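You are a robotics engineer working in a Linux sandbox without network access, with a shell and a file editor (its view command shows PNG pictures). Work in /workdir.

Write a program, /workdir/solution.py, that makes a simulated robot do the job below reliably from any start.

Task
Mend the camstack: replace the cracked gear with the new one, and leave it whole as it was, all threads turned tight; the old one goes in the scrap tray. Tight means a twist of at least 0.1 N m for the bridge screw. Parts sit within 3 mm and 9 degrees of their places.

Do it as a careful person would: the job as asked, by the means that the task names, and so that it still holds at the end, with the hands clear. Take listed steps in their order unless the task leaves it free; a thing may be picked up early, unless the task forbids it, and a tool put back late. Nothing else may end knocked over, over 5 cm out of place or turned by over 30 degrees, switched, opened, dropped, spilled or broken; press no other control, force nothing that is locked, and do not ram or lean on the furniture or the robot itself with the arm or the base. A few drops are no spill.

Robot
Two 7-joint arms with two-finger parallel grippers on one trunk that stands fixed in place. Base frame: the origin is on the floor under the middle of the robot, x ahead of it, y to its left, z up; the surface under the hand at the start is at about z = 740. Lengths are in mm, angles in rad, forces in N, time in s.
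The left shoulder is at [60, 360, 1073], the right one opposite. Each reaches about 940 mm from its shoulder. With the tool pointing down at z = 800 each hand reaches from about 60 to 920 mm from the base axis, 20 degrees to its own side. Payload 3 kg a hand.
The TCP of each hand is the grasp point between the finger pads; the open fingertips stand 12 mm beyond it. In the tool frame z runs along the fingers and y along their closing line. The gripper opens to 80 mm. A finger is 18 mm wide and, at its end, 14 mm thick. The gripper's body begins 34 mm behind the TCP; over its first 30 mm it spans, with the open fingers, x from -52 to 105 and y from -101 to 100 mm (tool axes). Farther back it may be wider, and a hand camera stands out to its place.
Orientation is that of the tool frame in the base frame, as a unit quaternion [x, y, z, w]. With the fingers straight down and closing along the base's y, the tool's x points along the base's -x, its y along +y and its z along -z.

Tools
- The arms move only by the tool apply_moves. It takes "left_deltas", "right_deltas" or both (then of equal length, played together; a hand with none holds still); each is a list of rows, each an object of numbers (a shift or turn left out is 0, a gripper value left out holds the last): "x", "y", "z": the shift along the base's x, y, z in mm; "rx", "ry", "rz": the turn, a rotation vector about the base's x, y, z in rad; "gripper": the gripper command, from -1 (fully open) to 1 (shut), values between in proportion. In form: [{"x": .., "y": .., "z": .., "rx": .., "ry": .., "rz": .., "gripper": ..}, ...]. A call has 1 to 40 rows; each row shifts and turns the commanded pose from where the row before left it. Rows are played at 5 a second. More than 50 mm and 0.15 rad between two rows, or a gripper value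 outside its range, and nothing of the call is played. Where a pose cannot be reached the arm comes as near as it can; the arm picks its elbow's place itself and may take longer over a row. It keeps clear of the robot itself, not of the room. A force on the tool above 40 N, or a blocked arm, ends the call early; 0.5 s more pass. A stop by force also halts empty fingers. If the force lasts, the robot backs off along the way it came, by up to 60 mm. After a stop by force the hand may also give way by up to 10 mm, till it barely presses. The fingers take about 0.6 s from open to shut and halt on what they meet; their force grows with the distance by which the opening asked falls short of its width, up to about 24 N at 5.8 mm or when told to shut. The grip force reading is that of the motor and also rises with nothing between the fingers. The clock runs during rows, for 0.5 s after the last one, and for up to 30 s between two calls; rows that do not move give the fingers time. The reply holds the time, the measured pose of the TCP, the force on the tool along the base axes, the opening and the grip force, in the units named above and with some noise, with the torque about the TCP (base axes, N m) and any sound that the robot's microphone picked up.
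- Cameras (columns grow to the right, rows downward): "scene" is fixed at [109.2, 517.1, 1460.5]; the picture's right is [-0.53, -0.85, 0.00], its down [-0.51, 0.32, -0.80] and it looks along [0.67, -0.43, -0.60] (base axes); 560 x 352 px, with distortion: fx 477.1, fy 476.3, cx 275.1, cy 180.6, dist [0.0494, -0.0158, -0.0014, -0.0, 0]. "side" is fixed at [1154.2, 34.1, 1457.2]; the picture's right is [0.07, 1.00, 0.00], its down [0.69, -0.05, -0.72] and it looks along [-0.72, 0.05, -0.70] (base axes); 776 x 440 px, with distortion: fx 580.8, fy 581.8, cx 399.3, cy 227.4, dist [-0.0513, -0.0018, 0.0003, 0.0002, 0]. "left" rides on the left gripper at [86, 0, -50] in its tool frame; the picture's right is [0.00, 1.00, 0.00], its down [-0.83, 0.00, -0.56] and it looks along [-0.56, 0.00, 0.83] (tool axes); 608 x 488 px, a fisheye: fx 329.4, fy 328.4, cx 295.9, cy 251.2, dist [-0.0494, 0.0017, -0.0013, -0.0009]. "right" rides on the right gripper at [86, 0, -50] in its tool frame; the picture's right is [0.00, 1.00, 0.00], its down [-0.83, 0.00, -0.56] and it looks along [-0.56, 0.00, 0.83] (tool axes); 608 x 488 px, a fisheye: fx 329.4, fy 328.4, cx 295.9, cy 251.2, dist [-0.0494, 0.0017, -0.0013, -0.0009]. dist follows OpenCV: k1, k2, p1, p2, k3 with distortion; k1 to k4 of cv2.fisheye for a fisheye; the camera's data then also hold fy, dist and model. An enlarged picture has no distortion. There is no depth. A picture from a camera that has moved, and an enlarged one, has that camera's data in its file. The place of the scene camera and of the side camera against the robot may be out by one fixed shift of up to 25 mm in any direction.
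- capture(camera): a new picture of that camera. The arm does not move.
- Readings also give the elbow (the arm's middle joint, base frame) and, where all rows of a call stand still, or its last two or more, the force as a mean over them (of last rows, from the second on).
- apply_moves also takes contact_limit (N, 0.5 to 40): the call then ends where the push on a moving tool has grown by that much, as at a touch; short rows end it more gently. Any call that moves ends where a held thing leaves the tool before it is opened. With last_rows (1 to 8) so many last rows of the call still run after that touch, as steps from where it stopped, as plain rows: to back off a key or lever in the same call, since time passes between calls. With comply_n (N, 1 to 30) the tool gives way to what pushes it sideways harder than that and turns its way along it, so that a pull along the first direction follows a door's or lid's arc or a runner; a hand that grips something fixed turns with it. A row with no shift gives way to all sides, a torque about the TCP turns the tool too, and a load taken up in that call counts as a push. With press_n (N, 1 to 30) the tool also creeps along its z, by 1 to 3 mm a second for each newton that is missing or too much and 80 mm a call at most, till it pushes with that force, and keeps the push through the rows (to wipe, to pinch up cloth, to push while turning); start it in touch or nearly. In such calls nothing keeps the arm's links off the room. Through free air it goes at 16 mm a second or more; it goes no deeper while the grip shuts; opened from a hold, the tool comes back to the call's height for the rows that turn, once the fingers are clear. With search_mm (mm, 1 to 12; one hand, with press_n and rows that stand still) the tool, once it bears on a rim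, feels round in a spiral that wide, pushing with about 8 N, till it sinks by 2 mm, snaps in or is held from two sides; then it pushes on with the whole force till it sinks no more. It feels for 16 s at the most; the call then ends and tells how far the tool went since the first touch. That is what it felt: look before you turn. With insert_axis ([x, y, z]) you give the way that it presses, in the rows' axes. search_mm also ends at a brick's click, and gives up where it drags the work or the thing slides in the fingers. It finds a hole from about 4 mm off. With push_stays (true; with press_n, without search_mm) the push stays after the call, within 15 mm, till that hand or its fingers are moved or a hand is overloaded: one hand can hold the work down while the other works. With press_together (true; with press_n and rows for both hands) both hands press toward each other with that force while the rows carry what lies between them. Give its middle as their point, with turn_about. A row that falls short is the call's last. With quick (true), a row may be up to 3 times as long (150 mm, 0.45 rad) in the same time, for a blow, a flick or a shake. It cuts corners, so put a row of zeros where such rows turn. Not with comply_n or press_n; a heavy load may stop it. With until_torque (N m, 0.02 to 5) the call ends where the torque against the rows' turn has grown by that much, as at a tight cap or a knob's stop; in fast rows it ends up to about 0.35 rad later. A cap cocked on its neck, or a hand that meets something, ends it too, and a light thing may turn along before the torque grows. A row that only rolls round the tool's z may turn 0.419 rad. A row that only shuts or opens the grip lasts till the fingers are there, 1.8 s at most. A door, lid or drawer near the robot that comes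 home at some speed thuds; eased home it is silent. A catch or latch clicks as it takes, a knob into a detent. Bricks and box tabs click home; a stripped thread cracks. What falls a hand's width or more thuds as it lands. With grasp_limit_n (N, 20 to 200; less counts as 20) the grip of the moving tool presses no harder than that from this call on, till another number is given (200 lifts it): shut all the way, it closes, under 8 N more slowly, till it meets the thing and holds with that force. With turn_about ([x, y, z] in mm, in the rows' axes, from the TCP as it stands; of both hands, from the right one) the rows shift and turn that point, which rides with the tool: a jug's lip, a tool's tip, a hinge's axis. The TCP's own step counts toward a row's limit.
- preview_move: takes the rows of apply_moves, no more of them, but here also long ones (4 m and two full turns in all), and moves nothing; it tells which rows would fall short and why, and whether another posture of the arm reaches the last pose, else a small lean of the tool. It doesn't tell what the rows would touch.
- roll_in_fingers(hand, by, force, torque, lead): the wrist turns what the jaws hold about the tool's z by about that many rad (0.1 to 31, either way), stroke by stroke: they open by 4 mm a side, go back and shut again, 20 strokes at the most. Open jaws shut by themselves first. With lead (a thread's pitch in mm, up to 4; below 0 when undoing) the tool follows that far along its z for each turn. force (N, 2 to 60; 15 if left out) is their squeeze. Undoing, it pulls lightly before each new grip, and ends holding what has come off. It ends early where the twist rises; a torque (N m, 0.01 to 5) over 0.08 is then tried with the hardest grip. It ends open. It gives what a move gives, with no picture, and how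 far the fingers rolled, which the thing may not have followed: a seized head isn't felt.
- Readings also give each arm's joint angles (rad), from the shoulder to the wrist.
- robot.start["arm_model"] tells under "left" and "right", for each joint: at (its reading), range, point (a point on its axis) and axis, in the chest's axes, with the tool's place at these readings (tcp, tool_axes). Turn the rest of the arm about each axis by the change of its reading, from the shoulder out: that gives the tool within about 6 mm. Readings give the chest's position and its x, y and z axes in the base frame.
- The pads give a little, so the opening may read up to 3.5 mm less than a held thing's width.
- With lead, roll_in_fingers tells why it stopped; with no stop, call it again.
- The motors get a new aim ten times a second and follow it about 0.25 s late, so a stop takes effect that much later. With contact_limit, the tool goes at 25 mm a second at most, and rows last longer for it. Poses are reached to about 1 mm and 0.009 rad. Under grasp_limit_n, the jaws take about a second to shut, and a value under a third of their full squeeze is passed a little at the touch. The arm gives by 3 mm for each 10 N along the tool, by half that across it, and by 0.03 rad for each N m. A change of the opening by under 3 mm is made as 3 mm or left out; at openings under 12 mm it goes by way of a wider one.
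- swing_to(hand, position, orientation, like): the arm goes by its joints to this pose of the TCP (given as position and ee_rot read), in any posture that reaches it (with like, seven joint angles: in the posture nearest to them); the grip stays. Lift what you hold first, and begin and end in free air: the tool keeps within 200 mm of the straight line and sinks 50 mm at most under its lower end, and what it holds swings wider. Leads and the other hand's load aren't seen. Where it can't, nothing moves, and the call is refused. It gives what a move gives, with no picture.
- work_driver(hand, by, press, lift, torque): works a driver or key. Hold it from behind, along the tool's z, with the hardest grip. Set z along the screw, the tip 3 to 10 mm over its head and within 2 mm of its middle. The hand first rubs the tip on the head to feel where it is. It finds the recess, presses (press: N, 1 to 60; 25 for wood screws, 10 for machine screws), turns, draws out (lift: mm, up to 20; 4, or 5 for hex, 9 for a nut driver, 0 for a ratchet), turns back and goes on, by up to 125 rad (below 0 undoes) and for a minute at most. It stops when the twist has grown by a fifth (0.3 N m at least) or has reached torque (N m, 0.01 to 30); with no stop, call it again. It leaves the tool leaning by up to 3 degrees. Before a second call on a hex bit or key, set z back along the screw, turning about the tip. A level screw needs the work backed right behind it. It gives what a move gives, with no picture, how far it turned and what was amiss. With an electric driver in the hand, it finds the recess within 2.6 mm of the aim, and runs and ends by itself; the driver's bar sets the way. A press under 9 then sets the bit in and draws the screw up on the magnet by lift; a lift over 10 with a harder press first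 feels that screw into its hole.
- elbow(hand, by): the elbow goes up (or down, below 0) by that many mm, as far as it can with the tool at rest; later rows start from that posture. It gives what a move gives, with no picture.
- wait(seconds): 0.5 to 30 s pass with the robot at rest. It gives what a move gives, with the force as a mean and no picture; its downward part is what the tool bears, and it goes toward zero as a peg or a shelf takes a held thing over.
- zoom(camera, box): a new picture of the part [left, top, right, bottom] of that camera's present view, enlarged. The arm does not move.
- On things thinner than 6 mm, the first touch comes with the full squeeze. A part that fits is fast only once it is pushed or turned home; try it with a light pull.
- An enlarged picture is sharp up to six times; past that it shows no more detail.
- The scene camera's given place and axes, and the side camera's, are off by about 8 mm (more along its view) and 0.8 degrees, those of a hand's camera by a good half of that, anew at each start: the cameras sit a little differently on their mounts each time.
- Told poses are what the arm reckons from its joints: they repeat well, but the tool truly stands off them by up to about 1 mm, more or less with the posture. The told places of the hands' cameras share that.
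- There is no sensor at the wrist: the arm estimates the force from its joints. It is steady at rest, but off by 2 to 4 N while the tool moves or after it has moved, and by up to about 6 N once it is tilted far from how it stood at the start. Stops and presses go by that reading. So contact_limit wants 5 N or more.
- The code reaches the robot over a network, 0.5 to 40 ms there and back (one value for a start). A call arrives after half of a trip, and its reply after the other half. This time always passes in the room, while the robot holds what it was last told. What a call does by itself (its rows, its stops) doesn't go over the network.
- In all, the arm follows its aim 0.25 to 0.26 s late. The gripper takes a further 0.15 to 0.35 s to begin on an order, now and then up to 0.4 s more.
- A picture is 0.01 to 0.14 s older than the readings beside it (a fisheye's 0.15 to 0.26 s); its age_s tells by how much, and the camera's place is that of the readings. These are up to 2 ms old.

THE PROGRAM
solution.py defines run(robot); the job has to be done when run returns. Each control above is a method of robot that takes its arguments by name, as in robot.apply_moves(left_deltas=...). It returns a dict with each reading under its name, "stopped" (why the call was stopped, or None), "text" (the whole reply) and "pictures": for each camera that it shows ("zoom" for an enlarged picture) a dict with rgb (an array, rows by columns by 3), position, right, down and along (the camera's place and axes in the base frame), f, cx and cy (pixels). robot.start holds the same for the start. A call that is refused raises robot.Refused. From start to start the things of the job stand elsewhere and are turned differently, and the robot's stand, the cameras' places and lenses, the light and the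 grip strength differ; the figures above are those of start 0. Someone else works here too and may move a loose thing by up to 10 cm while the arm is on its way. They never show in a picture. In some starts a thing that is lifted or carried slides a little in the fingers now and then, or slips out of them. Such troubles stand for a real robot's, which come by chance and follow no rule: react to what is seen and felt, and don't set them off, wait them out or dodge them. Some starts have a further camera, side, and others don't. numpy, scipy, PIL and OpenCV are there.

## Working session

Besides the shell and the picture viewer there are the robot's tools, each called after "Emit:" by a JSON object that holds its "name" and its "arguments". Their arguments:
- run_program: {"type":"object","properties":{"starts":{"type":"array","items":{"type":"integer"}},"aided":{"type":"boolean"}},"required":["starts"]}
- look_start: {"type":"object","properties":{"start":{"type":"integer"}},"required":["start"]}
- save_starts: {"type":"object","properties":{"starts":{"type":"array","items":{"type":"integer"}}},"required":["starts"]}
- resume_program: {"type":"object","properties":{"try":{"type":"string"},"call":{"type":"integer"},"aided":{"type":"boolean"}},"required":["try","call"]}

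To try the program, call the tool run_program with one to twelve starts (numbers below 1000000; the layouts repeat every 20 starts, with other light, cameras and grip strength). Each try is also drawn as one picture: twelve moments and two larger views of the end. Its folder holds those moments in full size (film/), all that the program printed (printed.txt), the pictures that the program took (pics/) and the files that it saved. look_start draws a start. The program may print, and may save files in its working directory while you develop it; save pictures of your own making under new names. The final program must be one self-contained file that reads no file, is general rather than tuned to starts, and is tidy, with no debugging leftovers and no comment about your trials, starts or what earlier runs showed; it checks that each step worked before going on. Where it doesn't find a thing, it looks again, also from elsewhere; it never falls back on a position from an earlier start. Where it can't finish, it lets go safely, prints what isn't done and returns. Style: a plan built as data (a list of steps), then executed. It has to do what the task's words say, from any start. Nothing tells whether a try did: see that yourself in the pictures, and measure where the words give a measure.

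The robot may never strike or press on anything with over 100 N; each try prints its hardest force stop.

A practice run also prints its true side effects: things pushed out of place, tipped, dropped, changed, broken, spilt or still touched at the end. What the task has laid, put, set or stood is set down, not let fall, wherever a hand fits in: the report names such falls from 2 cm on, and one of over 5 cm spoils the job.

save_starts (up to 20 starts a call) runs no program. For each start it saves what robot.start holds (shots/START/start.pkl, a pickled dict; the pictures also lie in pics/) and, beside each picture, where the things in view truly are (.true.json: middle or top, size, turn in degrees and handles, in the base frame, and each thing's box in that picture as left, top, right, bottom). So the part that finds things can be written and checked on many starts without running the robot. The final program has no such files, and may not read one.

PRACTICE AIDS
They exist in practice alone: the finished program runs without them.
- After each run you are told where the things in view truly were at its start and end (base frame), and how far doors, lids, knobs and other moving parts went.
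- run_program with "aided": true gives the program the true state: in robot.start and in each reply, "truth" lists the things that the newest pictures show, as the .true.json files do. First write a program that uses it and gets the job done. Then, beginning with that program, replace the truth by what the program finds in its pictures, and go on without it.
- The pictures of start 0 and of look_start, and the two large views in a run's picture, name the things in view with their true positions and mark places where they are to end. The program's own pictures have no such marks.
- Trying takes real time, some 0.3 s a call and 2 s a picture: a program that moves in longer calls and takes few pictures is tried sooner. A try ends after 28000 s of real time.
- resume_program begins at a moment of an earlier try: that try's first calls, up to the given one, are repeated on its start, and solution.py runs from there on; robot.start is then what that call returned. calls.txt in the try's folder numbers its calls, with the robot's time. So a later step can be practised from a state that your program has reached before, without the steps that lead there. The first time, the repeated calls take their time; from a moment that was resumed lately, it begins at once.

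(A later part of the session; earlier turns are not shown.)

Emit:
{"name": "run_program", "arguments": {"starts": [0,1,2,3,5,8,10,11,12,13,15,16], "aided": true}}

```text
start 0: the program ran to its end; ended at 955 s after 375 calls; force stops 1, the hardest at 40 N; side effects: cs driver is still touched; picture: runs/024_start0/film.png
truly, at the start (base frame, mm): new gear middle [717.0, -88.0, 747.0], turned 34.0 degrees; red zigzag cam middle [680.0, 100.0, 783.0], turned -90.0 degrees; yellow scallop cam middle [680.0, 100.0, 794.0], turned -90.0 degrees; green blind hem cam middle [680.0, 100.0, 805.0], turned -90.0 degrees; blue wave cam middle [680.0, 100.0, 816.0], turned -90.0 degrees; bearing bridge middle [680.0, 100.0, 827.0], turned -90.0 degrees; bridge screw middle [680.0, 152.0, 826.0], turned -90.0 degrees; bridge screw middle [680.0, 48.0, 826.0], turned -90.0 degrees; cracked gear middle [680.0, 100.0, 771.0], turned -90.0 degrees; scrap top [545.0, -176.0, 744.0], turned -53.0 degrees; scrap tray middle [545.0, -176.0, 754.0], turned -53.0 degrees; leaflet middle [847.0, 221.0, 873.0], turned -84.0 degrees; screw block middle [670.0, 420.0, 745.0], turned 0.0 degrees; cross screwdriver middle [827.0, -139.0, 755.0], turned 104.0 degrees
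truly, at the end (base frame, mm): new gear middle [680.0, 100.0, 771.0], turned -1.0 degrees; red zigzag cam middle [680.0, 100.0, 784.0], turned -90.0 degrees; yellow scallop cam middle [680.0, 100.0, 795.0], turned -90.0 degrees; green blind hem cam middle [680.0, 100.0, 806.0], turned -90.0 degrees; blue wave cam middle [680.0, 100.0, 817.0], turned -90.0 degrees; bearing bridge middle [680.0, 100.0, 827.0], turned -90.0 degrees; bridge screw middle [680.0, 152.0, 828.0], turned 50.0 degrees; bridge screw middle [680.0, 48.0, 831.0], turned -125.0 degrees; cracked gear middle [480.0, 440.0, 747.0], turned -90.0 degrees; scrap top [545.0, -176.0, 744.0], turned -53.0 degrees; cross screwdriver middle [465.0, -411.0, 1060.0], turned 39.0 degrees; leaflet middle [847.0, 221.0, 873.0], turned -84.0 degrees; screw block middle [670.0, 420.0, 745.0], turned 0.0 degrees; scrap tray middle [545.0, -176.0, 754.0], turned -53.0 degrees
unscrew the left screw: the right hand did not get to its aim (out of reach)
put on the green cam: the fingers did not get hold of the green cam
put on the green cam: the green cam is not where it was
run in the left screw: the left hand did not get to its aim (out of reach)
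run in the left screw: the left hand did not get to its aim (out of reach)
run in the left screw: the left hand did not get to its aim (out of reach)
run in the left screw: the left hand did not get to its aim (out of reach)
run in the left screw: the left hand did not get to its aim (out of reach)
run in the left screw: the left hand did not get to its aim (out of reach)
lay down what the hands hold: the left hand did not get to its aim (out of reach)
lay down what the hands hold: the left hand did not get to its aim (out of reach)
lay down what the hands hold: the left hand did not get to its aim (out of reach)
lay down what the hands hold: the left hand did not get to its aim (out of reach)
lay down what the hands hold: the left hand did not get to its aim (out of reach)
lay down what the hands hold: the left hand did not get to its aim (out of reach)
move the hands clear: the left hand did not get to its aim (out of reach)
move the hands clear: the left hand did not get to its aim (out of reach)
move the hands clear: the left hand did not get to its aim (out of reach)
move the hands clear: the left hand did not get to its aim (out of reach)
move the hands clear: the left hand did not get to its aim (out of reach)
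move the hands clear: the left hand did not get to its aim (out of reach)
Not done: run in the left screw; run in the right screw; tighten the left screw; tighten the right screw; put the screwdriver back; put the cracked gear in the scrap tray; check that the screws are down

start 1: the program ran to its end; ended at 1606 s after 507 calls; force stops 0; side effects: none; picture: runs/024_start1/film.png
truly, at the start (base frame, mm): new gear middle [620.0, -99.0, 747.0], turned -171.0 degrees; red zigzag cam middle [730.0, 0.0, 783.0], turned -90.0 degrees; yellow scallop cam middle [730.0, 0.0, 794.0], turned -90.0 degrees; green blind hem cam middle [730.0, 0.0, 805.0], turned -90.0 degrees; blue wave cam middle [730.0, 0.0, 816.0], turned -90.0 degrees; bearing bridge middle [730.0, 0.0, 827.0], turned -90.0 degrees; bridge screw middle [730.0, 52.0, 826.0], turned -90.0 degrees; bridge screw middle [730.0, -52.0, 826.0], turned -90.0 degrees; cracked gear middle [730.0, 0.0, 771.0], turned -90.0 degrees; scrap top [681.0, -323.0, 744.0], turned -163.0 degrees; scrap tray middle [681.0, -323.0, 754.0], turned -163.0 degrees; screw block middle [720.0, 320.0, 745.0], turned 0.0 degrees; cross screwdriver middle [822.0, -177.0, 755.0], turned 83.0 degrees
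truly, at the end (base frame, mm): new gear middle [730.0, 0.0, 771.0], turned -180.0 degrees; red zigzag cam middle [730.0, 0.0, 784.0], turned -93.0 degrees; yellow scallop cam middle [730.0, 0.0, 795.0], turned -90.0 degrees; green blind hem cam middle [730.0, 0.0, 806.0], turned -90.0 degrees; blue wave cam middle [730.0, 0.0, 817.0], turned -90.0 degrees; bearing bridge middle [730.0, 0.0, 827.0], turned -90.0 degrees; bridge screw middle [730.0, 52.0, 826.0], turned -4.0 degrees; bridge screw middle [880.0, -48.0, 744.0], turned -87.0 degrees; cracked gear middle [685.0, -320.0, 751.0], turned -72.0 degrees; scrap top [681.0, -323.0, 744.0], turned -163.0 degrees; scrap tray middle [681.0, -323.0, 754.0], turned -163.0 degrees; screw block middle [720.0, 320.0, 745.0], turned 0.0 degrees
loosen the left screw: the left screw was not loosened (the bit has found no recess)
tighten the right screw: the right screw is not tight yet (the bit has found no recess)
tighten the right screw: the right screw is not tight yet (the bit has slid off the head)
tighten the right screw: the right screw is not tight yet (the bit has found no recess)
tighten the right screw: the right screw is not tight yet (the bit has found no recess)
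The camstack is mended.

start 2: the program ran to its end; ended at 1600 s after 472 calls; force stops 1, the hardest at 40 N; side effects: cs driver is still touched; picture: runs/024_start2/film.png
truly, at the start (base frame, mm): new gear middle [631.0, -13.0, 747.0], turned 80.0 degrees; red zigzag cam middle [730.0, 50.0, 783.0], turned -90.0 degrees; yellow scallop cam middle [730.0, 50.0, 794.0], turned -90.0 degrees; green blind hem cam middle [730.0, 50.0, 805.0], turned -90.0 degrees; blue wave cam middle [730.0, 50.0, 816.0], turned -90.0 degrees; bearing bridge middle [730.0, 50.0, 827.0], turned -90.0 degrees; bridge screw middle [730.0, 102.0, 826.0], turned -90.0 degrees; bridge screw middle [730.0, -2.0, 826.0], turned -90.0 degrees; cracked gear middle [730.0, 50.0, 771.0], turned -90.0 degrees; scrap top [627.0, -205.0, 744.0], turned 0.0 degrees; scrap tray middle [627.0, -205.0, 754.0], turned 0.0 degrees; screw block middle [720.0, 370.0, 745.0], turned 0.0 degrees; cross screwdriver middle [794.0, -227.0, 755.0], turned 120.0 degrees
truly, at the end (base frame, mm): new gear middle [730.0, 50.0, 771.0], turned 90.0 degrees; red zigzag cam middle [730.0, 50.0, 784.0], turned -91.0 degrees; yellow scallop cam middle [730.0, 51.0, 795.0], turned -90.0 degrees; green blind hem cam middle [730.0, 51.0, 806.0], turned -90.0 degrees; blue wave cam middle [730.0, 51.0, 817.0], turned -90.0 degrees; bearing bridge middle [731.0, 51.0, 827.0], turned -91.0 degrees; bridge screw middle [730.0, 102.0, 826.0], turned 51.0 degrees; bridge screw middle [484.0, 104.0, 748.0], turned -143.0 degrees; cracked gear middle [599.0, 319.0, 747.0], turned -90.0 degrees; scrap top [627.0, -205.0, 744.0], turned 0.0 degrees; cross screwdriver middle [480.0, 398.0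, 992.0], turned -52.0 degrees; scrap tray middle [627.0, -205.0, 754.0], turned 0.0 degrees; screw block middle [720.0, 370.0, 745.0], turned 0.0 degrees
loosen the left screw: the left screw was not loosened (the bit has found no recess)
unscrew the left screw: the right hand did not get to its aim (out of reach)
put on the new gear: the fingers did not get hold of the new gear
put on the new gear: the new gear is not where it was
tighten the right screw: the right screw is not tight yet (the bit has found no recess)
tighten the right screw: the right screw is not tight yet (the bit has slid off the head)
tighten the right screw: the right screw is not tight yet (the bit has found no recess)
tighten the right screw: the right screw is not tight yet (the bit has found no recess)
tighten the right screw: the right screw is not tight yet (the bit has found no recess)
tighten the right screw: the right screw is not tight yet (the bit has found no recess)
lay down what the hands hold: there is no room for the screwdriver
lay down what the hands hold: there is no room for the screwdriver
lay down what the hands hold: there is no room for the screwdriver
lay down what the hands hold: there is no room for the screwdriver
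lay down what the hands hold: there is no room for the screwdriver
lay down what the hands hold: there is no room for the screwdriver
Not done: tighten the right screw; put the screwdriver back; put the cracked gear in the scrap tray; check that the screws are down

start 3: the program ran to its end; ended at 1209 s after 417 calls; force stops 12, the hardest at 63 N; side effects: cs driver is still touched; picture: runs/024_start3/film.png
truly, at the start (base frame, mm): new gear middle [747.0, -124.0, 747.0], turned 112.0 degrees; red zigzag cam middle [680.0, 50.0, 783.0], turned -90.0 degrees; yellow scallop cam middle [680.0, 50.0, 794.0], turned -90.0 degrees; green blind hem cam middle [680.0, 50.0, 805.0], turned -90.0 degrees; blue wave cam middle [680.0, 50.0, 816.0], turned -90.0 degrees; bearing bridge middle [680.0, 50.0, 827.0], turned -90.0 degrees; bridge screw middle [680.0, 102.0, 826.0], turned -90.0 degrees; bridge screw middle [680.0, -2.0, 826.0], turned -90.0 degrees; cracked gear middle [680.0, 50.0, 771.0], turned -90.0 degrees; scrap top [554.0, -123.0, 744.0], turned 49.0 degrees; scrap tray middle [554.0, -123.0, 754.0], turned 49.0 degrees; screw block middle [670.0, 370.0, 745.0], turned 0.0 degrees; cross screwdriver middle [718.0, -297.0, 755.0], turned 65.0 degrees; leaflet middle [908.0, 162.0, 873.0], turned -86.0 degrees
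truly, at the end (base frame, mm): new gear middle [680.0, 50.0, 771.0], turned 90.0 degrees; red zigzag cam middle [680.0, 50.0, 784.0], turned -90.0 degrees; yellow scallop cam middle [680.0, 50.0, 795.0], turned -90.0 degrees; green blind hem cam middle [680.0, 50.0, 806.0], turned -90.0 degrees; blue wave cam middle [680.0, 50.0, 817.0], turned -90.0 degrees; bearing bridge middle [680.0, 50.0, 827.0], turned -90.0 degrees; bridge screw middle [680.0, 102.0, 826.0], turned 12.0 degrees; bridge screw middle [735.0, -92.0, 744.0], turned -96.0 degrees; cracked gear middle [480.0, 400.0, 747.0], turned -90.0 degrees; scrap top [554.0, -123.0, 744.0], turned 49.0 degrees; cross screwdriver middle [677.0, -3.0, 914.0], turned -88.0 degrees; scrap tray middle [554.0, -123.0, 754.0], turned 49.0 degrees; leaflet middle [908.0, 162.0, 873.0], turned -86.0 degrees; screw block middle [670.0, 370.0, 745.0], turned 0.0 degrees
t hand did not get to its aim (stopped in row 2 (left hand): the force on the tool passed its limit at 48 N (the readings are from after the stop); the commanded pose is now the measured one)
tighten the right screw: the left hand did not get to its aim (stopped in row 2 (left hand): the force on the tool passed its limit at 47 N (the readings are from after the stop); the commanded pose is now the measured one)
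tighten the right screw: the left hand did not get to its aim (stopped in row 2 (left hand): the force on the tool passed its limit at 59 N (the readings are from after the stop); the commanded pose is now the measured one)
lay down what the hands hold: there is no room for the screwdriver
lay down what the hands hold: there is no room for the screwdriver
lay down what the hands hold: there is no room for the screwdriver
lay down what the hands hold: there is no room for the screwdriver
lay down what the hands hold: there is no room for the screwdriver
lay down what the hands hold: there is no room for the screwdriver
move the hands clear: the left hand did not get to its aim (stopped in row 2 (left hand): the force on the tool passed its limit at 48 N (the readings are from after the stop); the commanded pose is now the measured one)
move the hands clear: the left hand did not get to its aim (stopped in row 2 (left hand): the force on the tool passed its limit at 50 N (the readings are from after the stop); the commanded pose is now the measured one)
move the hands clear: the left hand did not get to its aim (stopped in row 2 (left hand): the force on the tool passed its limit at 63 N (the readings are from after the stop); the commanded pose is now the measured one)
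move the hands clear: the left hand did not get to its aim (stopped in row 2 (left hand): the force on the tool passed its limit at 49 N (the readings are from after the stop); the commanded pose is now the measured one)
move the hands clear: the left hand did not get to its aim (stopped in row 2 (left hand): the force on the tool passed its limit at 49 N (the readings are from after the stop); the commanded pose is now the measured one)
move the hands clear: the left hand did not get to its aim (stopped in row 2 (left hand): the force on the tool passed its limit at 41 N (the readings are from after the stop); the commanded pose is now the measured one)
Not done: tighten the right screw; put the screwdriver back; put the cracked gear in the scrap tray; check that the screws are down

start 5: the program ran to its end; ended at 967 s after 374 calls; force stops 0; side effects: cs driver is still touched; picture: runs/024_start5/film.png
truly, at the start (base frame, mm): new gear middle [584.0, -47.0, 747.0], turned 44.0 degrees; red zigzag cam middle [680.0, 100.0, 783.0], turned -90.0 degrees; yellow scallop cam middle [680.0, 100.0, 794.0], turned -90.0 degrees; green blind hem cam middle [680.0, 100.0, 805.0], turned -90.0 degrees; blue wave cam middle [680.0, 100.0, 816.0], turned -90.0 degrees; bearing bridge middle [680.0, 100.0, 827.0], turned -90.0 degrees; bridge screw middle [680.0, 152.0, 826.0], turned -90.0 degrees; bridge screw middle [680.0, 48.0, 826.0], turned -90.0 degrees; cracked gear middle [680.0, 100.0, 771.0], turned -90.0 degrees; scrap top [673.0, -171.0, 744.0], turned 31.0 degrees; scrap tray middle [673.0, -171.0, 754.0], turned 31.0 degrees; cross screwdriver middle [804.0, -147.0, 755.0], turned 87.0 degrees; screw block middle [670.0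, 420.0, 745.0], turned 0.0 degrees
truly, at the end (base frame, mm): new gear middle [680.0, 100.0, 771.0], turned 0.0 degrees; red zigzag cam middle [680.0, 100.0, 784.0], turned -90.0 degrees; yellow scallop cam middle [680.0, 100.0, 795.0], turned -90.0 degrees; green blind hem cam middle [680.0, 100.0, 806.0], turned -90.0 degrees; blue wave cam middle [679.0, 100.0, 817.0], turned -90.0 degrees; bearing bridge middle [680.0, 100.0, 827.0], turned -90.0 degrees; bridge screw middle [680.0, 152.0, 828.0], turned 92.0 degrees; bridge screw middle [680.0, 48.0, 831.0], turned -96.0 degrees; cracked gear middle [561.0, 380.0, 747.0], turned -90.0 degrees; scrap top [673.0, -171.0, 744.0], turned 31.0 degrees; cross screwdriver middle [468.0, -410.0, 1061.0], turned 39.0 degrees; leaflet middle [957.0, 128.0, 873.0], turned -87.0 degrees; screw block middle [670.0, 420.0, 745.0], turned 0.0 degrees; scrap tray middle [673.0, -171.0, 754.0], turned 31.0 degrees
unscrew the left screw: the right hand did not get to its aim (out of reach)
put on the green cam: the fingers did not get hold of the green cam
put on the green cam: the green cam is not where it was
run in the left screw: the left hand did not get to its aim (out of reach)
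run in the left screw: the left hand did not get to its aim (out of reach)
run in the left screw: the left hand did not get to its aim (out of reach)
run in the left screw: the left hand did not get to its aim (out of reach)
run in the left screw: the left hand did not get to its aim (out of reach)
run in the left screw: the left hand did not get to its aim (out of reach)
lay down what the hands hold: the left hand did not get to its aim (out of reach)
lay down what the hands hold: the left hand did not get to its aim (out of reach)
lay down what the hands hold: the left hand did not get to its aim (out of reach)
lay down what the hands hold: the left hand did not get to its aim (out of reach)
lay down what the hands hold: the left hand did not get to its aim (out of reach)
lay down what the hands hold: the left hand did not get to its aim (out of reach)
move the hands clear: the left hand did not get to its aim (out of reach)
move the hands clear: the left hand did not get to its aim (out of reach)
move the hands clear: the left hand did not get to its aim (out of reach)
move the hands clear: the left hand did not get to its aim (out of reach)
move the hands clear: the left hand did not get to its aim (out of reach)
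move the hands clear: the left hand did not get to its aim (out of reach)
Not done: run in the left screw; run in the right screw; tighten the left screw; tighten the right screw; put the screwdriver back; put the cracked gear in the scrap tray; check that the screws are down

start 8: the program ran to its end; ended at 1806 s after 543 calls; force stops 0; side effects: cs driver is still touched; picture: runs/024_start8/film.png
truly, at the start (base frame, mm): new gear middle [614.0, 110.0, 747.0], turned -73.0 degrees; red zigzag cam middle [780.0, 100.0, 783.0], turned -90.0 degrees; yellow scallop cam middle [780.0, 100.0, 794.0], turned -90.0 degrees; green blind hem cam middle [780.0, 100.0, 805.0], turned -90.0 degrees; blue wave cam middle [780.0, 100.0, 816.0], turned -90.0 degrees; bearing bridge middle [780.0, 100.0, 827.0], turned -90.0 degrees; bridge screw middle [780.0, 152.0, 826.0], turned -90.0 degrees; bridge screw middle [780.0, 48.0, 826.0], turned -90.0 degrees; cracked gear middle [780.0, 100.0, 771.0], turned -90.0 degrees; scrap top [794.0, -102.0, 744.0], turned -111.0 degrees; scrap tray middle [794.0, -102.0, 754.0], turned -111.0 degrees; cross screwdriver middle [902.0, -134.0, 755.0], turned 95.0 degrees
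truly, at the end (base frame, mm): new gear middle [780.0, 100.0, 771.0], turned -90.0 degrees; red zigzag cam middle [780.0, 100.0, 784.0], turned -89.0 degrees; yellow scallop cam middle [780.0, 101.0, 795.0], turned -90.0 degrees; green blind hem cam middle [780.0, 100.0, 806.0], turned -90.0 degrees; blue wave cam middle [780.0, 100.0, 817.0], turned -89.0 degrees; bearing bridge middle [780.0, 100.0, 827.0], turned -90.0 degrees; bridge screw middle [780.0, 152.0, 826.0], turned 1.0 degrees; bridge screw middle [780.0, 48.0, 826.0], turned -34.0 degrees; cracked gear middle [521.0, 340.0, 747.0], turned -90.0 degrees; scrap top [794.0, -102.0, 744.0], turned -111.0 degrees; cross screwdriver middle [483.0, 399.0, 994.0], turned -41.0 degrees; screw block middle [770.0, 420.0, 745.0], turned 0.0 degrees
unscrew the right screw: the right screw was not loosened (the bit has found no recess)
unscrew the right screw: the right hand did not get to its aim (out of reach)
tighten the right screw: the right screw is not tight yet (it turns freely and follows no thread)
tighten the right screw: the right screw is not tight yet (it turns freely and follows no thread)
put the screwdriver back: the right hand did not get hold of the screwdriver
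put the screwdriver back: the right hand did not get hold of the screwdriver
put the screwdriver back: the right hand did not get hold of the screwdriver
put the screwdriver back: the right hand did not get hold of the screwdriver
put the screwdriver back: the right hand did not get hold of the screwdriver
put the screwdriver back: the right hand did not get hold of the screwdriver
lay down what the hands hold: there is no room for the screwdriver
lay down what the hands hold: there is no room for the screwdriver
lay down what the hands hold: there is no room for the screwdriver
lay down what the hands hold: there is no room for the screwdriver
lay down what the hands hold: there is no room for the screwdriver
lay down what the hands hold: there is no room for the screwdriver
Not done: put the screwdriver back; put the cracked gear in the scrap tray; check that the screws are down

start 10: the program ran to its end; ended at 1536 s after 517 calls; force stops 0; side effects: none; picture: runs/024_start10/film.png
truly, at the start (base frame, mm): new gear middle [816.0, -107.0, 747.0], turned 168.0 degrees; red zigzag cam middle [780.0, 50.0, 783.0], turned -90.0 degrees; yellow scallop cam middle [780.0, 50.0, 794.0], turned -90.0 degrees; green blind hem cam middle [780.0, 50.0, 805.0], turned -90.0 degrees; blue wave cam middle [780.0, 50.0, 816.0], turned -90.0 degrees; bearing bridge middle [780.0, 50.0, 827.0], turned -90.0 degrees; bridge screw middle [780.0, 102.0, 826.0], turned -90.0 degrees; bridge screw middle [780.0, -2.0, 826.0], turned -90.0 degrees; cracked gear middle [780.0, 50.0, 771.0], turned -90.0 degrees; scrap top [701.0, -169.0, 744.0], turned -80.0 degrees; scrap tray middle [701.0, -169.0, 754.0], turned -80.0 degrees
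truly, at the end (base frame, mm): new gear middle [780.0, 50.0, 771.0], turned 180.0 degrees; red zigzag cam middle [780.0, 50.0, 784.0], turned -92.0 degrees; yellow scallop cam middle [780.0, 50.0, 795.0], turned -90.0 degrees; green blind hem cam middle [780.0, 50.0, 806.0], turned -89.0 degrees; blue wave cam middle [780.0, 50.0, 817.0], turned -90.0 degrees; bearing bridge middle [780.0, 50.0, 827.0], turned -90.0 degrees; bridge screw middle [780.0, 102.0, 826.0], turned 40.0 degrees; bridge screw middle [780.0, -2.0, 826.0], turned -20.0 degrees; cracked gear middle [703.0, -166.0, 751.0], turned -79.0 degrees; scrap top [701.0, -169.0, 744.0], turned -80.0 degrees; screw block middle [770.0, 370.0, 745.0], turned 0.0 degrees; scrap tray middle [701.0, -169.0, 754.0], turned -80.0 degrees
put the screwdriver back: the left hand did not get to its aim (stopped in row 2 (right hand): the held thing left the tool; the commanded pose is now the measured one)
put the screwdriver back: the screwdriver has left the fingers
The camstack is mended.

start 11: the program ran to its end; ended at 943 s after 360 calls; force stops 1, the hardest at 40 N; side effects: cs driver is still touched; picture: runs/024_start11/film.png
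truly, at the start (base frame, mm): new gear middle [822.0, 5.0, 747.0], turned -57.0 degrees; red zigzag cam middle [680.0, 100.0, 783.0], turned -90.0 degrees; yellow scallop cam middle [680.0, 100.0, 794.0], turned -90.0 degrees; green blind hem cam middle [680.0, 100.0, 805.0], turned -90.0 degrees; blue wave cam middle [680.0, 100.0, 816.0], turned -90.0 degrees; bearing bridge middle [680.0, 100.0, 827.0], turned -90.0 degrees; bridge screw middle [680.0, 152.0, 826.0], turned -90.0 degrees; bridge screw middle [680.0, 48.0, 826.0], turned -90.0 degrees; cracked gear middle [680.0, 100.0, 771.0], turned -90.0 degrees; scrap top [577.0, -69.0, 744.0], turned 30.0 degrees; scrap tray middle [577.0, -69.0, 754.0], turned 30.0 degrees; cross screwdriver middle [758.0, -147.0, 755.0], turned 53.0 degrees; screw block middle [670.0, 420.0, 745.0], turned 0.0 degrees
truly, at the end (base frame, mm): new gear middle [680.0, 100.0, 771.0], turned -90.0 degrees; red zigzag cam middle [680.0, 100.0, 784.0], turned -90.0 degrees; yellow scallop cam middle [680.0, 100.0, 795.0], turned -90.0 degrees; green blind hem cam middle [680.0, 100.0, 806.0], turned -90.0 degrees; blue wave cam middle [680.0, 100.0, 817.0], turned -90.0 degrees; bearing bridge middle [680.0, 100.0, 827.0], turned -90.0 degrees; bridge screw middle [680.0, 152.0, 828.0], turned 92.0 degrees; bridge screw middle [680.0, 48.0, 831.0], turned -116.0 degrees; cracked gear middle [481.0, 440.0, 747.0], turned -90.0 degrees; scrap top [577.0, -69.0, 744.0], turned 30.0 degrees; cross screwdriver middle [468.0, -411.0, 1062.0], turned 39.0 degrees; scrap tray middle [577.0, -69.0, 754.0], turned 30.0 degrees; screw block middle [670.0, 420.0, 745.0], turned 0.0 degrees; leaflet middle [980.0, 104.0, 873.0],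 turned -90.0 degrees
run in the left screw: the left hand did not get to its aim (out of reach)
run in the left screw: the left hand did not get to its aim (out of reach)
run in the left screw: the left hand did not get to its aim (out of reach)
run in the left screw: the left hand did not get to its aim (out of reach)
run in the left screw: the left hand did not get to its aim (out of reach)
run in the left screw: the left hand did not get to its aim (out of reach)
lay down what the hands hold: the left hand did not get to its aim (out of reach)
lay down what the hands hold: the left hand did not get to its aim (out of reach)
lay down what the hands hold: the left hand did not get to its aim (out of reach)
lay down what the hands hold: the left hand did not get to its aim (out of reach)
lay down what the hands hold: the left hand did not get to its aim (out of reach)
lay down what the hands hold: the left hand did not get to its aim (out of reach)
move the hands clear: the left hand did not get to its aim (out of reach)
move the hands clear: the left hand did not get to its aim (out of reach)
move the hands clear: the left hand did not get to its aim (out of reach)
move the hands clear: the left hand did not get to its aim (out of reach)
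move the hands clear: the left hand did not get to its aim (out of reach)
move the hands clear: the left hand did not get to its aim (out of reach)
Not done: run in the left screw; run in the right screw; tighten the left screw; tighten the right screw; put the screwdriver back; put the cracked gear in the scrap tray; check that the screws are down

start 12: the program ran to its end; ended at 1400 s after 457 calls; force stops 0; side effects: none; picture: runs/024_start12/film.png
truly, at the start (base frame, mm): new gear middle [537.0, 26.0, 747.0], turned -105.0 degrees; red zigzag cam middle [730.0, 50.0, 783.0], turned -90.0 degrees; yellow scallop cam middle [730.0, 50.0, 794.0], turned -90.0 degrees; green blind hem cam middle [730.0, 50.0, 805.0], turned -90.0 degrees; blue wave cam middle [730.0, 50.0, 816.0], turned -90.0 degrees; bearing bridge middle [730.0, 50.0, 827.0], turned -90.0 degrees; bridge screw middle [730.0, 102.0, 826.0], turned -90.0 degrees; bridge screw middle [730.0, -2.0, 826.0], turned -90.0 degrees; cracked gear middle [730.0, 50.0, 771.0], turned -90.0 degrees; scrap top [634.0, -139.0, 744.0], turned -171.0 degrees; scrap tray middle [634.0, -139.0, 754.0], turned -171.0 degrees; cross screwdriver middle [749.0, -214.0, 755.0], turned 95.0 degrees; screw block middle [720.0, 370.0, 745.0], turned 0.0 degrees
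truly, at the end (base frame, mm): new gear middle [730.0, 50.0, 771.0], turned -90.0 degrees; red zigzag cam middle [730.0, 51.0, 784.0], turned -90.0 degrees; yellow scallop cam middle [730.0, 51.0, 795.0], turned -90.0 degrees; green blind hem cam middle [730.0, 51.0, 806.0], turned -90.0 degrees; blue wave cam middle [730.0, 51.0, 817.0], turned -90.0 degrees; bearing bridge middle [730.0, 51.0, 827.0], turned -90.0 degrees; bridge screw middle [730.0, 102.0, 826.0], turned 30.0 degrees; bridge screw middle [730.0, -2.0, 826.0], turned -10.0 degrees; cracked gear middle [635.0, -138.0, 751.0], turned -65.0 degrees; scrap top [634.0, -139.0, 744.0], turned -171.0 degrees; screw block middle [720.0, 370.0, 745.0], turned 0.0 degrees; scrap tray middle [634.0, -139.0, 754.0], turned -171.0 degrees; cross screwdriver middle [749.0, -214.0, 755.0], turned 93.0 degrees
The camstack is mended.

start 13: the program ran to its end; ended at 1533 s after 485 calls; force stops 0; side effects: none; picture: runs/024_start13/film.png
truly, at the start (base frame, mm): new gear middle [835.0, 86.0, 747.0], turned -17.0 degrees; red zigzag cam middle [730.0, 50.0, 783.0], turned -90.0 degrees; yellow scallop cam middle [730.0, 50.0, 794.0], turned -90.0 degrees; green blind hem cam middle [730.0, 50.0, 805.0], turned -90.0 degrees; blue wave cam middle [730.0, 50.0, 816.0], turned -90.0 degrees; bearing bridge middle [730.0, 50.0, 827.0], turned -90.0 degrees; bridge screw middle [730.0, 102.0, 826.0], turned -90.0 degrees; bridge screw middle [730.0, -2.0, 826.0], turned -90.0 degrees; cracked gear middle [730.0, 50.0, 771.0], turned -90.0 degrees; scrap top [646.0, -129.0, 744.0], turned 148.0 degrees; screw block middle [720.0, 370.0, 745.0], turned 0.0 degrees; scrap tray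 middle [646.0, -129.0, 754.0], turned 148.0 degrees
truly, at the end (base frame, mm): new gear middle [730.0, 50.0, 771.0], turned 2.0 degrees; red zigzag cam middle [730.0, 50.0, 784.0], turned -90.0 degrees; yellow scallop cam middle [730.0, 50.0, 795.0], turned -90.0 degrees; green blind hem cam middle [730.0, 50.0, 806.0], turned -90.0 degrees; blue wave cam middle [729.0, 50.0, 817.0], turned -90.0 degrees; bearing bridge middle [730.0, 49.0, 827.0], turned -90.0 degrees; bridge screw middle [730.0, 102.0, 826.0], turned -35.0 degrees; bridge screw middle [730.0, -2.0, 826.0], turned 11.0 degrees; cracked gear middle [645.0, -131.0, 751.0], turned -107.0 degrees; scrap top [646.0, -129.0, 744.0], turned 148.0 degrees; screw block middle [720.0, 370.0, 745.0], turned 0.0 degrees; scrap tray middle [646.0, -129.0, 754.0], turned 148.0 degrees
tighten the left screw: the left screw is not tight yet (the bit has found no recess)
The camstack is mended.

start 15: the program ran to its end; ended at 1393 s after 473 calls; force stops 1, the hardest at 40 N; side effects: none; picture: runs/024_start15/film.png
truly, at the start (base frame, mm): new gear middle [843.0, 67.0, 747.0], turned -180.0 degrees; red zigzag cam middle [730.0, 100.0, 783.0], turned -90.0 degrees; yellow scallop cam middle [730.0, 100.0, 794.0], turned -90.0 degrees; green blind hem cam middle [730.0, 100.0, 805.0], turned -90.0 degrees; blue wave cam middle [730.0, 100.0, 816.0], turned -90.0 degrees; bearing bridge middle [730.0, 100.0, 827.0], turned -90.0 degrees; bridge screw middle [730.0, 152.0, 826.0], turned -90.0 degrees; bridge screw middle [730.0, 48.0, 826.0], turned -90.0 degrees; cracked gear middle [730.0, 100.0, 771.0], turned -90.0 degrees; scrap top [598.0, 2.0, 744.0],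 turned 130.0 degrees; cross screwdriver middle [760.0, -105.0, 755.0], turned 90.0 degrees; scrap tray middle [598.0, 2.0, 754.0], turned 130.0 degrees; screw block middle [720.0, 420.0, 745.0], turned 0.0 degrees
truly, at the end (base frame, mm): new gear middle [730.0, 101.0, 771.0], turned -180.0 degrees; red zigzag cam middle [730.0, 100.0, 784.0], turned -90.0 degrees; yellow scallop cam middle [730.0, 100.0, 795.0], turned -90.0 degrees; green blind hem cam middle [730.0, 100.0, 806.0], turned -90.0 degrees; blue wave cam middle [730.0, 101.0, 817.0], turned -89.0 degrees; bearing bridge middle [730.0, 100.0, 827.0], turned -89.0 degrees; bridge screw middle [730.0, 152.0, 826.0], turned 31.0 degrees; bridge screw middle [730.0, 48.0, 826.0], turned -27.0 degrees; cracked gear middle [599.0, 4.0, 751.0], turned -139.0 degrees; scrap top [598.0, 2.0, 744.0], turned 130.0 degrees; screw block middle [720.0, 420.0, 745.0], turned 0.0 degrees
unscrew the left screw: the right hand did not get to its aim (out of reach)
The camstack is mended.

start 16: the program ran to its end; ended at 1006 s after 401 calls; force stops 0; side effects: cs driver is still touched; picture: runs/024_start16/film.png
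truly, at the start (base frame, mm): new gear middle [799.0, 10.0, 747.0], turned 137.0 degrees; red zigzag cam middle [680.0, 100.0, 783.0], turned -90.0 degrees; yellow scallop cam middle [680.0, 100.0, 794.0], turned -90.0 degrees; green blind hem cam middle [680.0, 100.0, 805.0], turned -90.0 degrees; blue wave cam middle [680.0, 100.0, 816.0], turned -90.0 degrees; bearing bridge middle [680.0, 100.0, 827.0], turned -90.0 degrees; bridge screw middle [680.0, 152.0, 826.0], turned -90.0 degrees; bridge screw middle [680.0, 48.0, 826.0], turned -90.0 degrees; cracked gear middle [680.0, 100.0, 771.0], turned -90.0 degrees; scrap top [686.0, -144.0, 744.0], turned -109.0 degrees; scrap tray middle [686.0, -144.0, 754.0], turned -109.0 degrees; screw block middle [670.0, 420.0, 745.0], turned 0.0 degrees
truly, at the end (base frame, mm): new gear middle [680.0, 100.0, 771.0], turned 91.0 degrees; red zigzag cam middle [680.0, 100.0, 784.0], turned -90.0 degrees; yellow scallop cam middle [680.0, 100.0, 795.0], turned -90.0 degrees; green blind hem cam middle [680.0, 100.0, 806.0], turned -90.0 degrees; blue wave cam middle [680.0, 101.0, 817.0], turned -90.0 degrees; bearing bridge middle [680.0, 100.0, 827.0], turned -91.0 degrees; bridge screw middle [680.0, 152.0, 828.0], turned 50.0 degrees; bridge screw middle [680.0, 48.0, 831.0], turned -102.0 degrees; cracked gear middle [701.0, 299.0, 747.0], turned -90.0 degrees; scrap top [686.0, -144.0, 744.0], turned -109.0 degrees; cross screwdriver middle [467.0, -411.0, 1061.0], turned 40.0 degrees; leaflet middle [959.0, 198.0, 873.0], turned -91.0 degrees; screw block middle [670.0, 420.0, 745.0], turned 0.0 degrees; scrap tray middle [686.0, -144.0, 754.0], turned -109.0 degrees
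take off the bridge: the bridge has left the fingers
put on the blue cam: the blue cam is not on its seat
run in the left screw: the left hand did not get to its aim (out of reach)
run in the left screw: the left hand did not get to its aim (out of reach)
run in the left screw: the left hand did not get to its aim (out of reach)
run in the left screw: the left hand did not get to its aim (out of reach)
run in the left screw: the left hand did not get to its aim (out of reach)
run in the left screw: the left hand did not get to its aim (out of reach)
lay down what the hands hold: the left hand did not get to its aim (out of reach)
lay down what the hands hold: the left hand did not get to its aim (out of reach)
lay down what the hands hold: the left hand did not get to its aim (out of reach)
lay down what the hands hold: the left hand did not get to its aim (out of reach)
lay down what the hands hold: the left hand did not get to its aim (out of reach)
lay down what the hands hold: the left hand did not get to its aim (out of reach)
move the hands clear: the left hand did not get to its aim (out of reach)
move the hands clear: the left hand did not get to its aim (out of reach)
move the hands clear: the left hand did not get to its aim (out of reach)
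move the hands clear: the left hand did not get to its aim (out of reach)
move the hands clear: the left hand did not get to its aim (out of reach)
move the hands clear: the left hand did not get to its aim (out of reach)
Not done: run in the left screw; run in the right screw; tighten the left screw; tighten the right screw; put the screwdriver back; put the cracked gear in the scrap tray; check that the screws are down
```

```bash
cd /workdir; awk '/== step 21 /,/== step -1/' runs/024_start0/log.txt | cut -c1-330 | head -50; grep -n "step" runs/024_start0/log.txt | head -40
```

```text
== step 21 run in the left screw t 859.0 call 347
      #348 l mv (679.6 151.6 867.6 y-63.6 l0.0) err [-0.  -0.3 -0.6] 0.3 w 0.0 F [-0.1, -0.4, 0.4] 
      #349 l mv (679.6 151.6 861.3 y-63.6 l0.0) err [-0.2 -0.6  0.8] 0.3 w 0.0 F [-1.1, -0.2, 0.0] 
      #350 l mv (679.4 151.0 840.1 y-63.6 l0.3) err [ 0.4  0.1 11.5] 0.0 w 0.0 F [-0.2, -0.2, 0.9] touch
      #351 l mv (679.8 151.1 859.6 y-63.6 l0.3) err [-0.6  0.6 -0.8] 0.0 w 0.0 F [-0.5, -0.1, 1.1] 
    feel 4.30
      #352 l mv (679.6 151.6 856.0 y-63.6 l0.0) err [ 0.6 -0.2  0.9] 0.3 w 20.1 F [-0.6, -0.2, 1.0] 
      #353 l mv (679.6 151.6 848.0 y-63.6 l0.0) err [-0.1 -0.6  0.4] 0.4 w 20.1 F [-0.6, -0.4, 0.6] 
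  #354 roll_in_fingers {'hand': 'left', 'by': np.float64(30.018160143033306), 'force': 15, 'lead': 1.0, 'torque': 0.05} t 936.8 (680.1 151.9 846.2 y115.8 l0.5) w 17.1 | None | ['stops so far: 1, the hardest at 40 N', 'fingers rolled: 15.725', 'strokes: 8']
      #356 l mv (680.1 151.9 861.2 y115.8 l0.5) err [ 0.3 -0.1  0.2] 0.0 w 20.1 F [-0.6, -0.9, 0.6] 
      #357 l mv (680.4 151.8 867.5 y115.8 l0.5) err [ 0.1  0.1 -0.2] 0.0 w 0.0 F [1.0, -0.3, 1.9] 
      #358 l mv (679.6 151.6 867.5 y-63.6 l0.0) err [ 0.7  0.5 -0.1] 158.0 w 0.0 F [0.3, -0.4, -0.6] SHORT
!! FAILED run in the left screw : the left hand did not get to its aim (out of reach) t 942.2
      #359 l mv (679.6 151.6 867.4 y-63.6 l0.0) err [0.7 0.5 0. ] 158.0 w 0.0 F [0.4, -0.2, -0.5] SHORT
!! FAILED run in the left screw : the left hand did not get to its aim (out of reach) t 942.9
      #360 l mv (679.6 151.6 867.4 y-63.6 l0.0) err [0.7 0.5 0. ] 158.0 w 0.0 F [0.4, -0.2, -0.6] SHORT
!! FAILED run in the left screw : the left hand did not get to its aim (out of reach) t 943.7
      #361 l mv (679.6 151.6 867.4 y-63.6 l0.0) err [0.7 0.5 0. ] 158.0 w 0.0 F [0.5, -0.1, -0.5] SHORT
!! FAILED run in the left screw : the left hand did not get to its aim (out of reach) t 944.4
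      #362 l mv (679.6 151.6 867.4 y-63.6 l0.0) err [0.7 0.5 0. ] 158.0 w 0.0 F [0.4, -0.1, -0.6] SHORT
!! FAILED run in the left screw : the left hand did not get to its aim (out of reach) t 945.1
      #363 l mv (679.6 151.6 867.4 y-63.6 l0.0) err [0.7 0.5 0. ] 158.0 w 0.0 F [0.4, -0.2, -0.6] SHORT
!! FAILED run in the left screw : the left hand did not get to its aim (out of reach) t 945.9
== step -1 lay down what the hands hold t 945.9 call 363
1:== step 0 find the camstack t 0.0 call 0
5:== step 1 calibrate the left camera t 2.9 call 4
17:== step 2 calibrate the right camera t 31.1 call 16
24:== step 3 find the other things t 52.4 call 24
37:== step 4 lay out the new gear t 81.1 call 38
52:== step 5 loosen the left screw t 107.3 call 52
84:== step 6 loosen the right screw t 192.8 call 83
99:== step 7 unscrew the left screw t 239.8 call 96
130:== step 8 unscrew the right screw t 413.6 call 127
152:== step 9 take off the bridge t 559.5 call 148
168:== step 10 take off the blue cam t 582.5 call 163
184:== step 11 take off the green cam t 603.1 call 178
200:== step 12 take off the yellow cam t 625.2 call 193
216:== step 13 take off the red cam t 648.2 call 208
233:== step 14 take off the cracked gear t 672.8 call 224
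250:== step 15 put on the new gear t 697.3 call 240
267:== step 16 put on the red cam t 726.5 call 256
283:== step 17 put on the yellow cam t 751.6 call 271
299:== step 18 put on the green cam t 773.6 call 286
332:== step 19 put on the blue cam t 820.8 call 317
348:== step 20 put on the bridge t 840.5 call 332
364:== step 21 run in the left screw t 859.0 call 347
387:== step -1 lay down what the hands hold t 945.9 call 363
400:== step 28 move the hands clear t 950.4 call 369
```

```bash
cd /workdir; for s in 1 2 3; do echo "#### $s"; awk '/== step 20 /,/== step 23 /' runs/024_start$s/log.txt | grep -v ' mv ' | cut -c1-330; done
```

```text
#### 1
== step 20 put on the bridge t 906.7 call 318
   pick left bridge (581.9 138.7 754.3 y-89.8 l0.0)
    v067 l inspect bridge 0.81 OK (581.7 139.5 740.1 y0.3) moved [-0.2  0.7  0. ] [0. 0. 0.] T[580.0, 139.0, 744.0] y-90 t0
   picked w 21.6
    v068 l inspect bridge 0.81 OK (733.0 0.4 840.3 y0.2) moved [ 1.4 -0.   0.1] [0.1 0.8 0.1] T[732.0, 0.0, 844.0] y-90 t1 in tool [ 0.4  1.1 13.9]
  #331 apply_moves {'press_n': 8, 'search_mm': 3} t 924.0 (730.8 0.6 837.3 y-89.8 l1.0) w 21.6 | stopped in row 10 (left hand): it sank and bears again, or is held from two sides; the commanded pose is now the measured one | ['the left tool went since the first touch: [-0.3, 0.0, -7.4]']
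    v069 l inspect bridge 0.80 OK (732.5 0.2 823.1 y0.3) moved [ 0.9 -0.8  0. ] [0.  0.  0.1] T[730.0, 0.0, 827.0] y-90 t0
== step 21 run in the left screw t 927.6 call 335
    feel 4.50
  #342 roll_in_fingers {'hand': 'left', 'by': 31, 'force': 15, 'lead': 1.0, 'torque': 0.05} t 1008.2 (730.0 52.4 844.1 y119.9 l0.6) w 17.8 | None | ['fingers rolled: 18.675', 'strokes: 7']
    feel 1.80
  #352 roll_in_fingers {'hand': 'left', 'by': np.float64(14.310198241621976), 'force': 15, 'lead': 1.0, 'torque': 0.05} t 1085.5 (730.2 52.5 845.2 y-65.8 l1.0) w 16.4 | the twist at the wrist rose to the torque asked for | ['fingers rolled: 10.297', 'strokes: 8']
    feel -0.00
== step 22 run in the right screw t 1094.7 call 359
    feel -3.90
== step 23 tighten the left screw t 1102.7 call 364
#### 2
== step 20 put on the bridge t 890.1 call 324
   pick left bridge (580.5 180.4 754.3 y-90.1 l0.0)
    v071 l inspect bridge 0.83 OK (580.5 181.1 740.1 y-0.1) moved [0.  0.8 0. ] [ 0.  0. -0.] T[580.0, 181.0, 744.0] y-90 t0
   picked w 21.3
    v072 l inspect bridge 0.85 OK (730.3 49.1 840.8 y-0.1) moved [-0.  -0.8  0. ] [ 0.  -0.1 -0.1] T[730.0, 50.0, 845.0] y-90 t0 in tool [-0.6  0.4 14.5]
    v073 l inspect bridge 0.86 OK (730.7 49.3 823.1 y-0.8) moved [ 0.5 -0.7  0. ] [ 0.   0.  -0.7] T[730.0, 51.0, 827.0] y-91 t0
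== step 21 run in the left screw t 908.7 call 339
    feel 4.40
  #346 roll_in_fingers {'hand': 'left', 'by': np.float64(30.646786957329798), 'force': 15, 'lead': 1.0, 'torque': 0.05} t 981.5 (730.0 102.5 846.9 y122.8 l0.3) w 17.5 | None | ['stops so far: 1, the hardest at 40 N', 'fingers rolled: 12.392', 'strokes: 9']
    feel 2.50
  #356 roll_in_fingers {'hand': 'left', 'by': np.float64(18.708735650973246), 'force': 15, 'lead': 1.0, 'torque': 0.05} t 1056.7 (730.0 102.2 844.7 y122.8 l0.6) w 17.1 | None | ['stops so far: 1, the hardest at 40 N', 'fingers rolled: 15.533', 'strokes: 6']
    feel 0.00
== step 22 run in the right screw t 1069.5 call 363
    feel -4.10
== step 23 tighten the left screw t 1077.4 call 368
#### 3
== step 20 put on the bridge t 896.7 call 324
   pick left bridge (520.3 181.6 754.3 y-89.5 l0.0)
    v071 l inspect bridge 0.78 OK (520.5 180.7 740.1 y0.5) moved [ 0.1 -0.9  0. ] [0. 0. 0.] T[520.0, 182.0, 744.0] y-90 t0
   picked w 21.5
    v073 l inspect bridge 0.84 OK (679.6 48.1 840.3 y0.4) moved [-0.4  0.2 -0.2] [ 0.5  1.  -0.1] T[680.0, 50.0, 845.0] y-90 t0 in tool [ 0.  -0.3 14.8]
    v074 l inspect bridge 0.82 OK (680.6 48.4 823.1 y0.7) moved [ 0.4 -0.4  0. ] [0.  0.  0.3] T[680.0, 50.0, 827.0] y-90 t0
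== step 21 run in the left screw t 915.0 call 339
    feel 4.30
  #346 roll_in_fingers {'hand': 'left', 'by': np.float64(30.017851348598636), 'force': 15, 'lead': 1.0, 'torque': 0.05} t 985.9 (680.2 102.3 847.3 y174.6 l0.5) w 17.8 | None | ['fingers rolled: 11.502', 'strokes: 8']
    feel 2.60
  #356 roll_in_fingers {'hand': 'left', 'by': np.float64(19.336899561242216), 'force': 15, 'lead': 1.0, 'torque': 0.05} t 1068.0 (679.7 102.6 843.4 y121.8 l0.4) w 16.8 | None | ['fingers rolled: 15.551', 'strokes: 8']
    feel 0.30
== step 22 run in the right screw t 1081.0 call 363
    feel -4.20
== step 23 tighten the left screw t 1088.7 call 368
```

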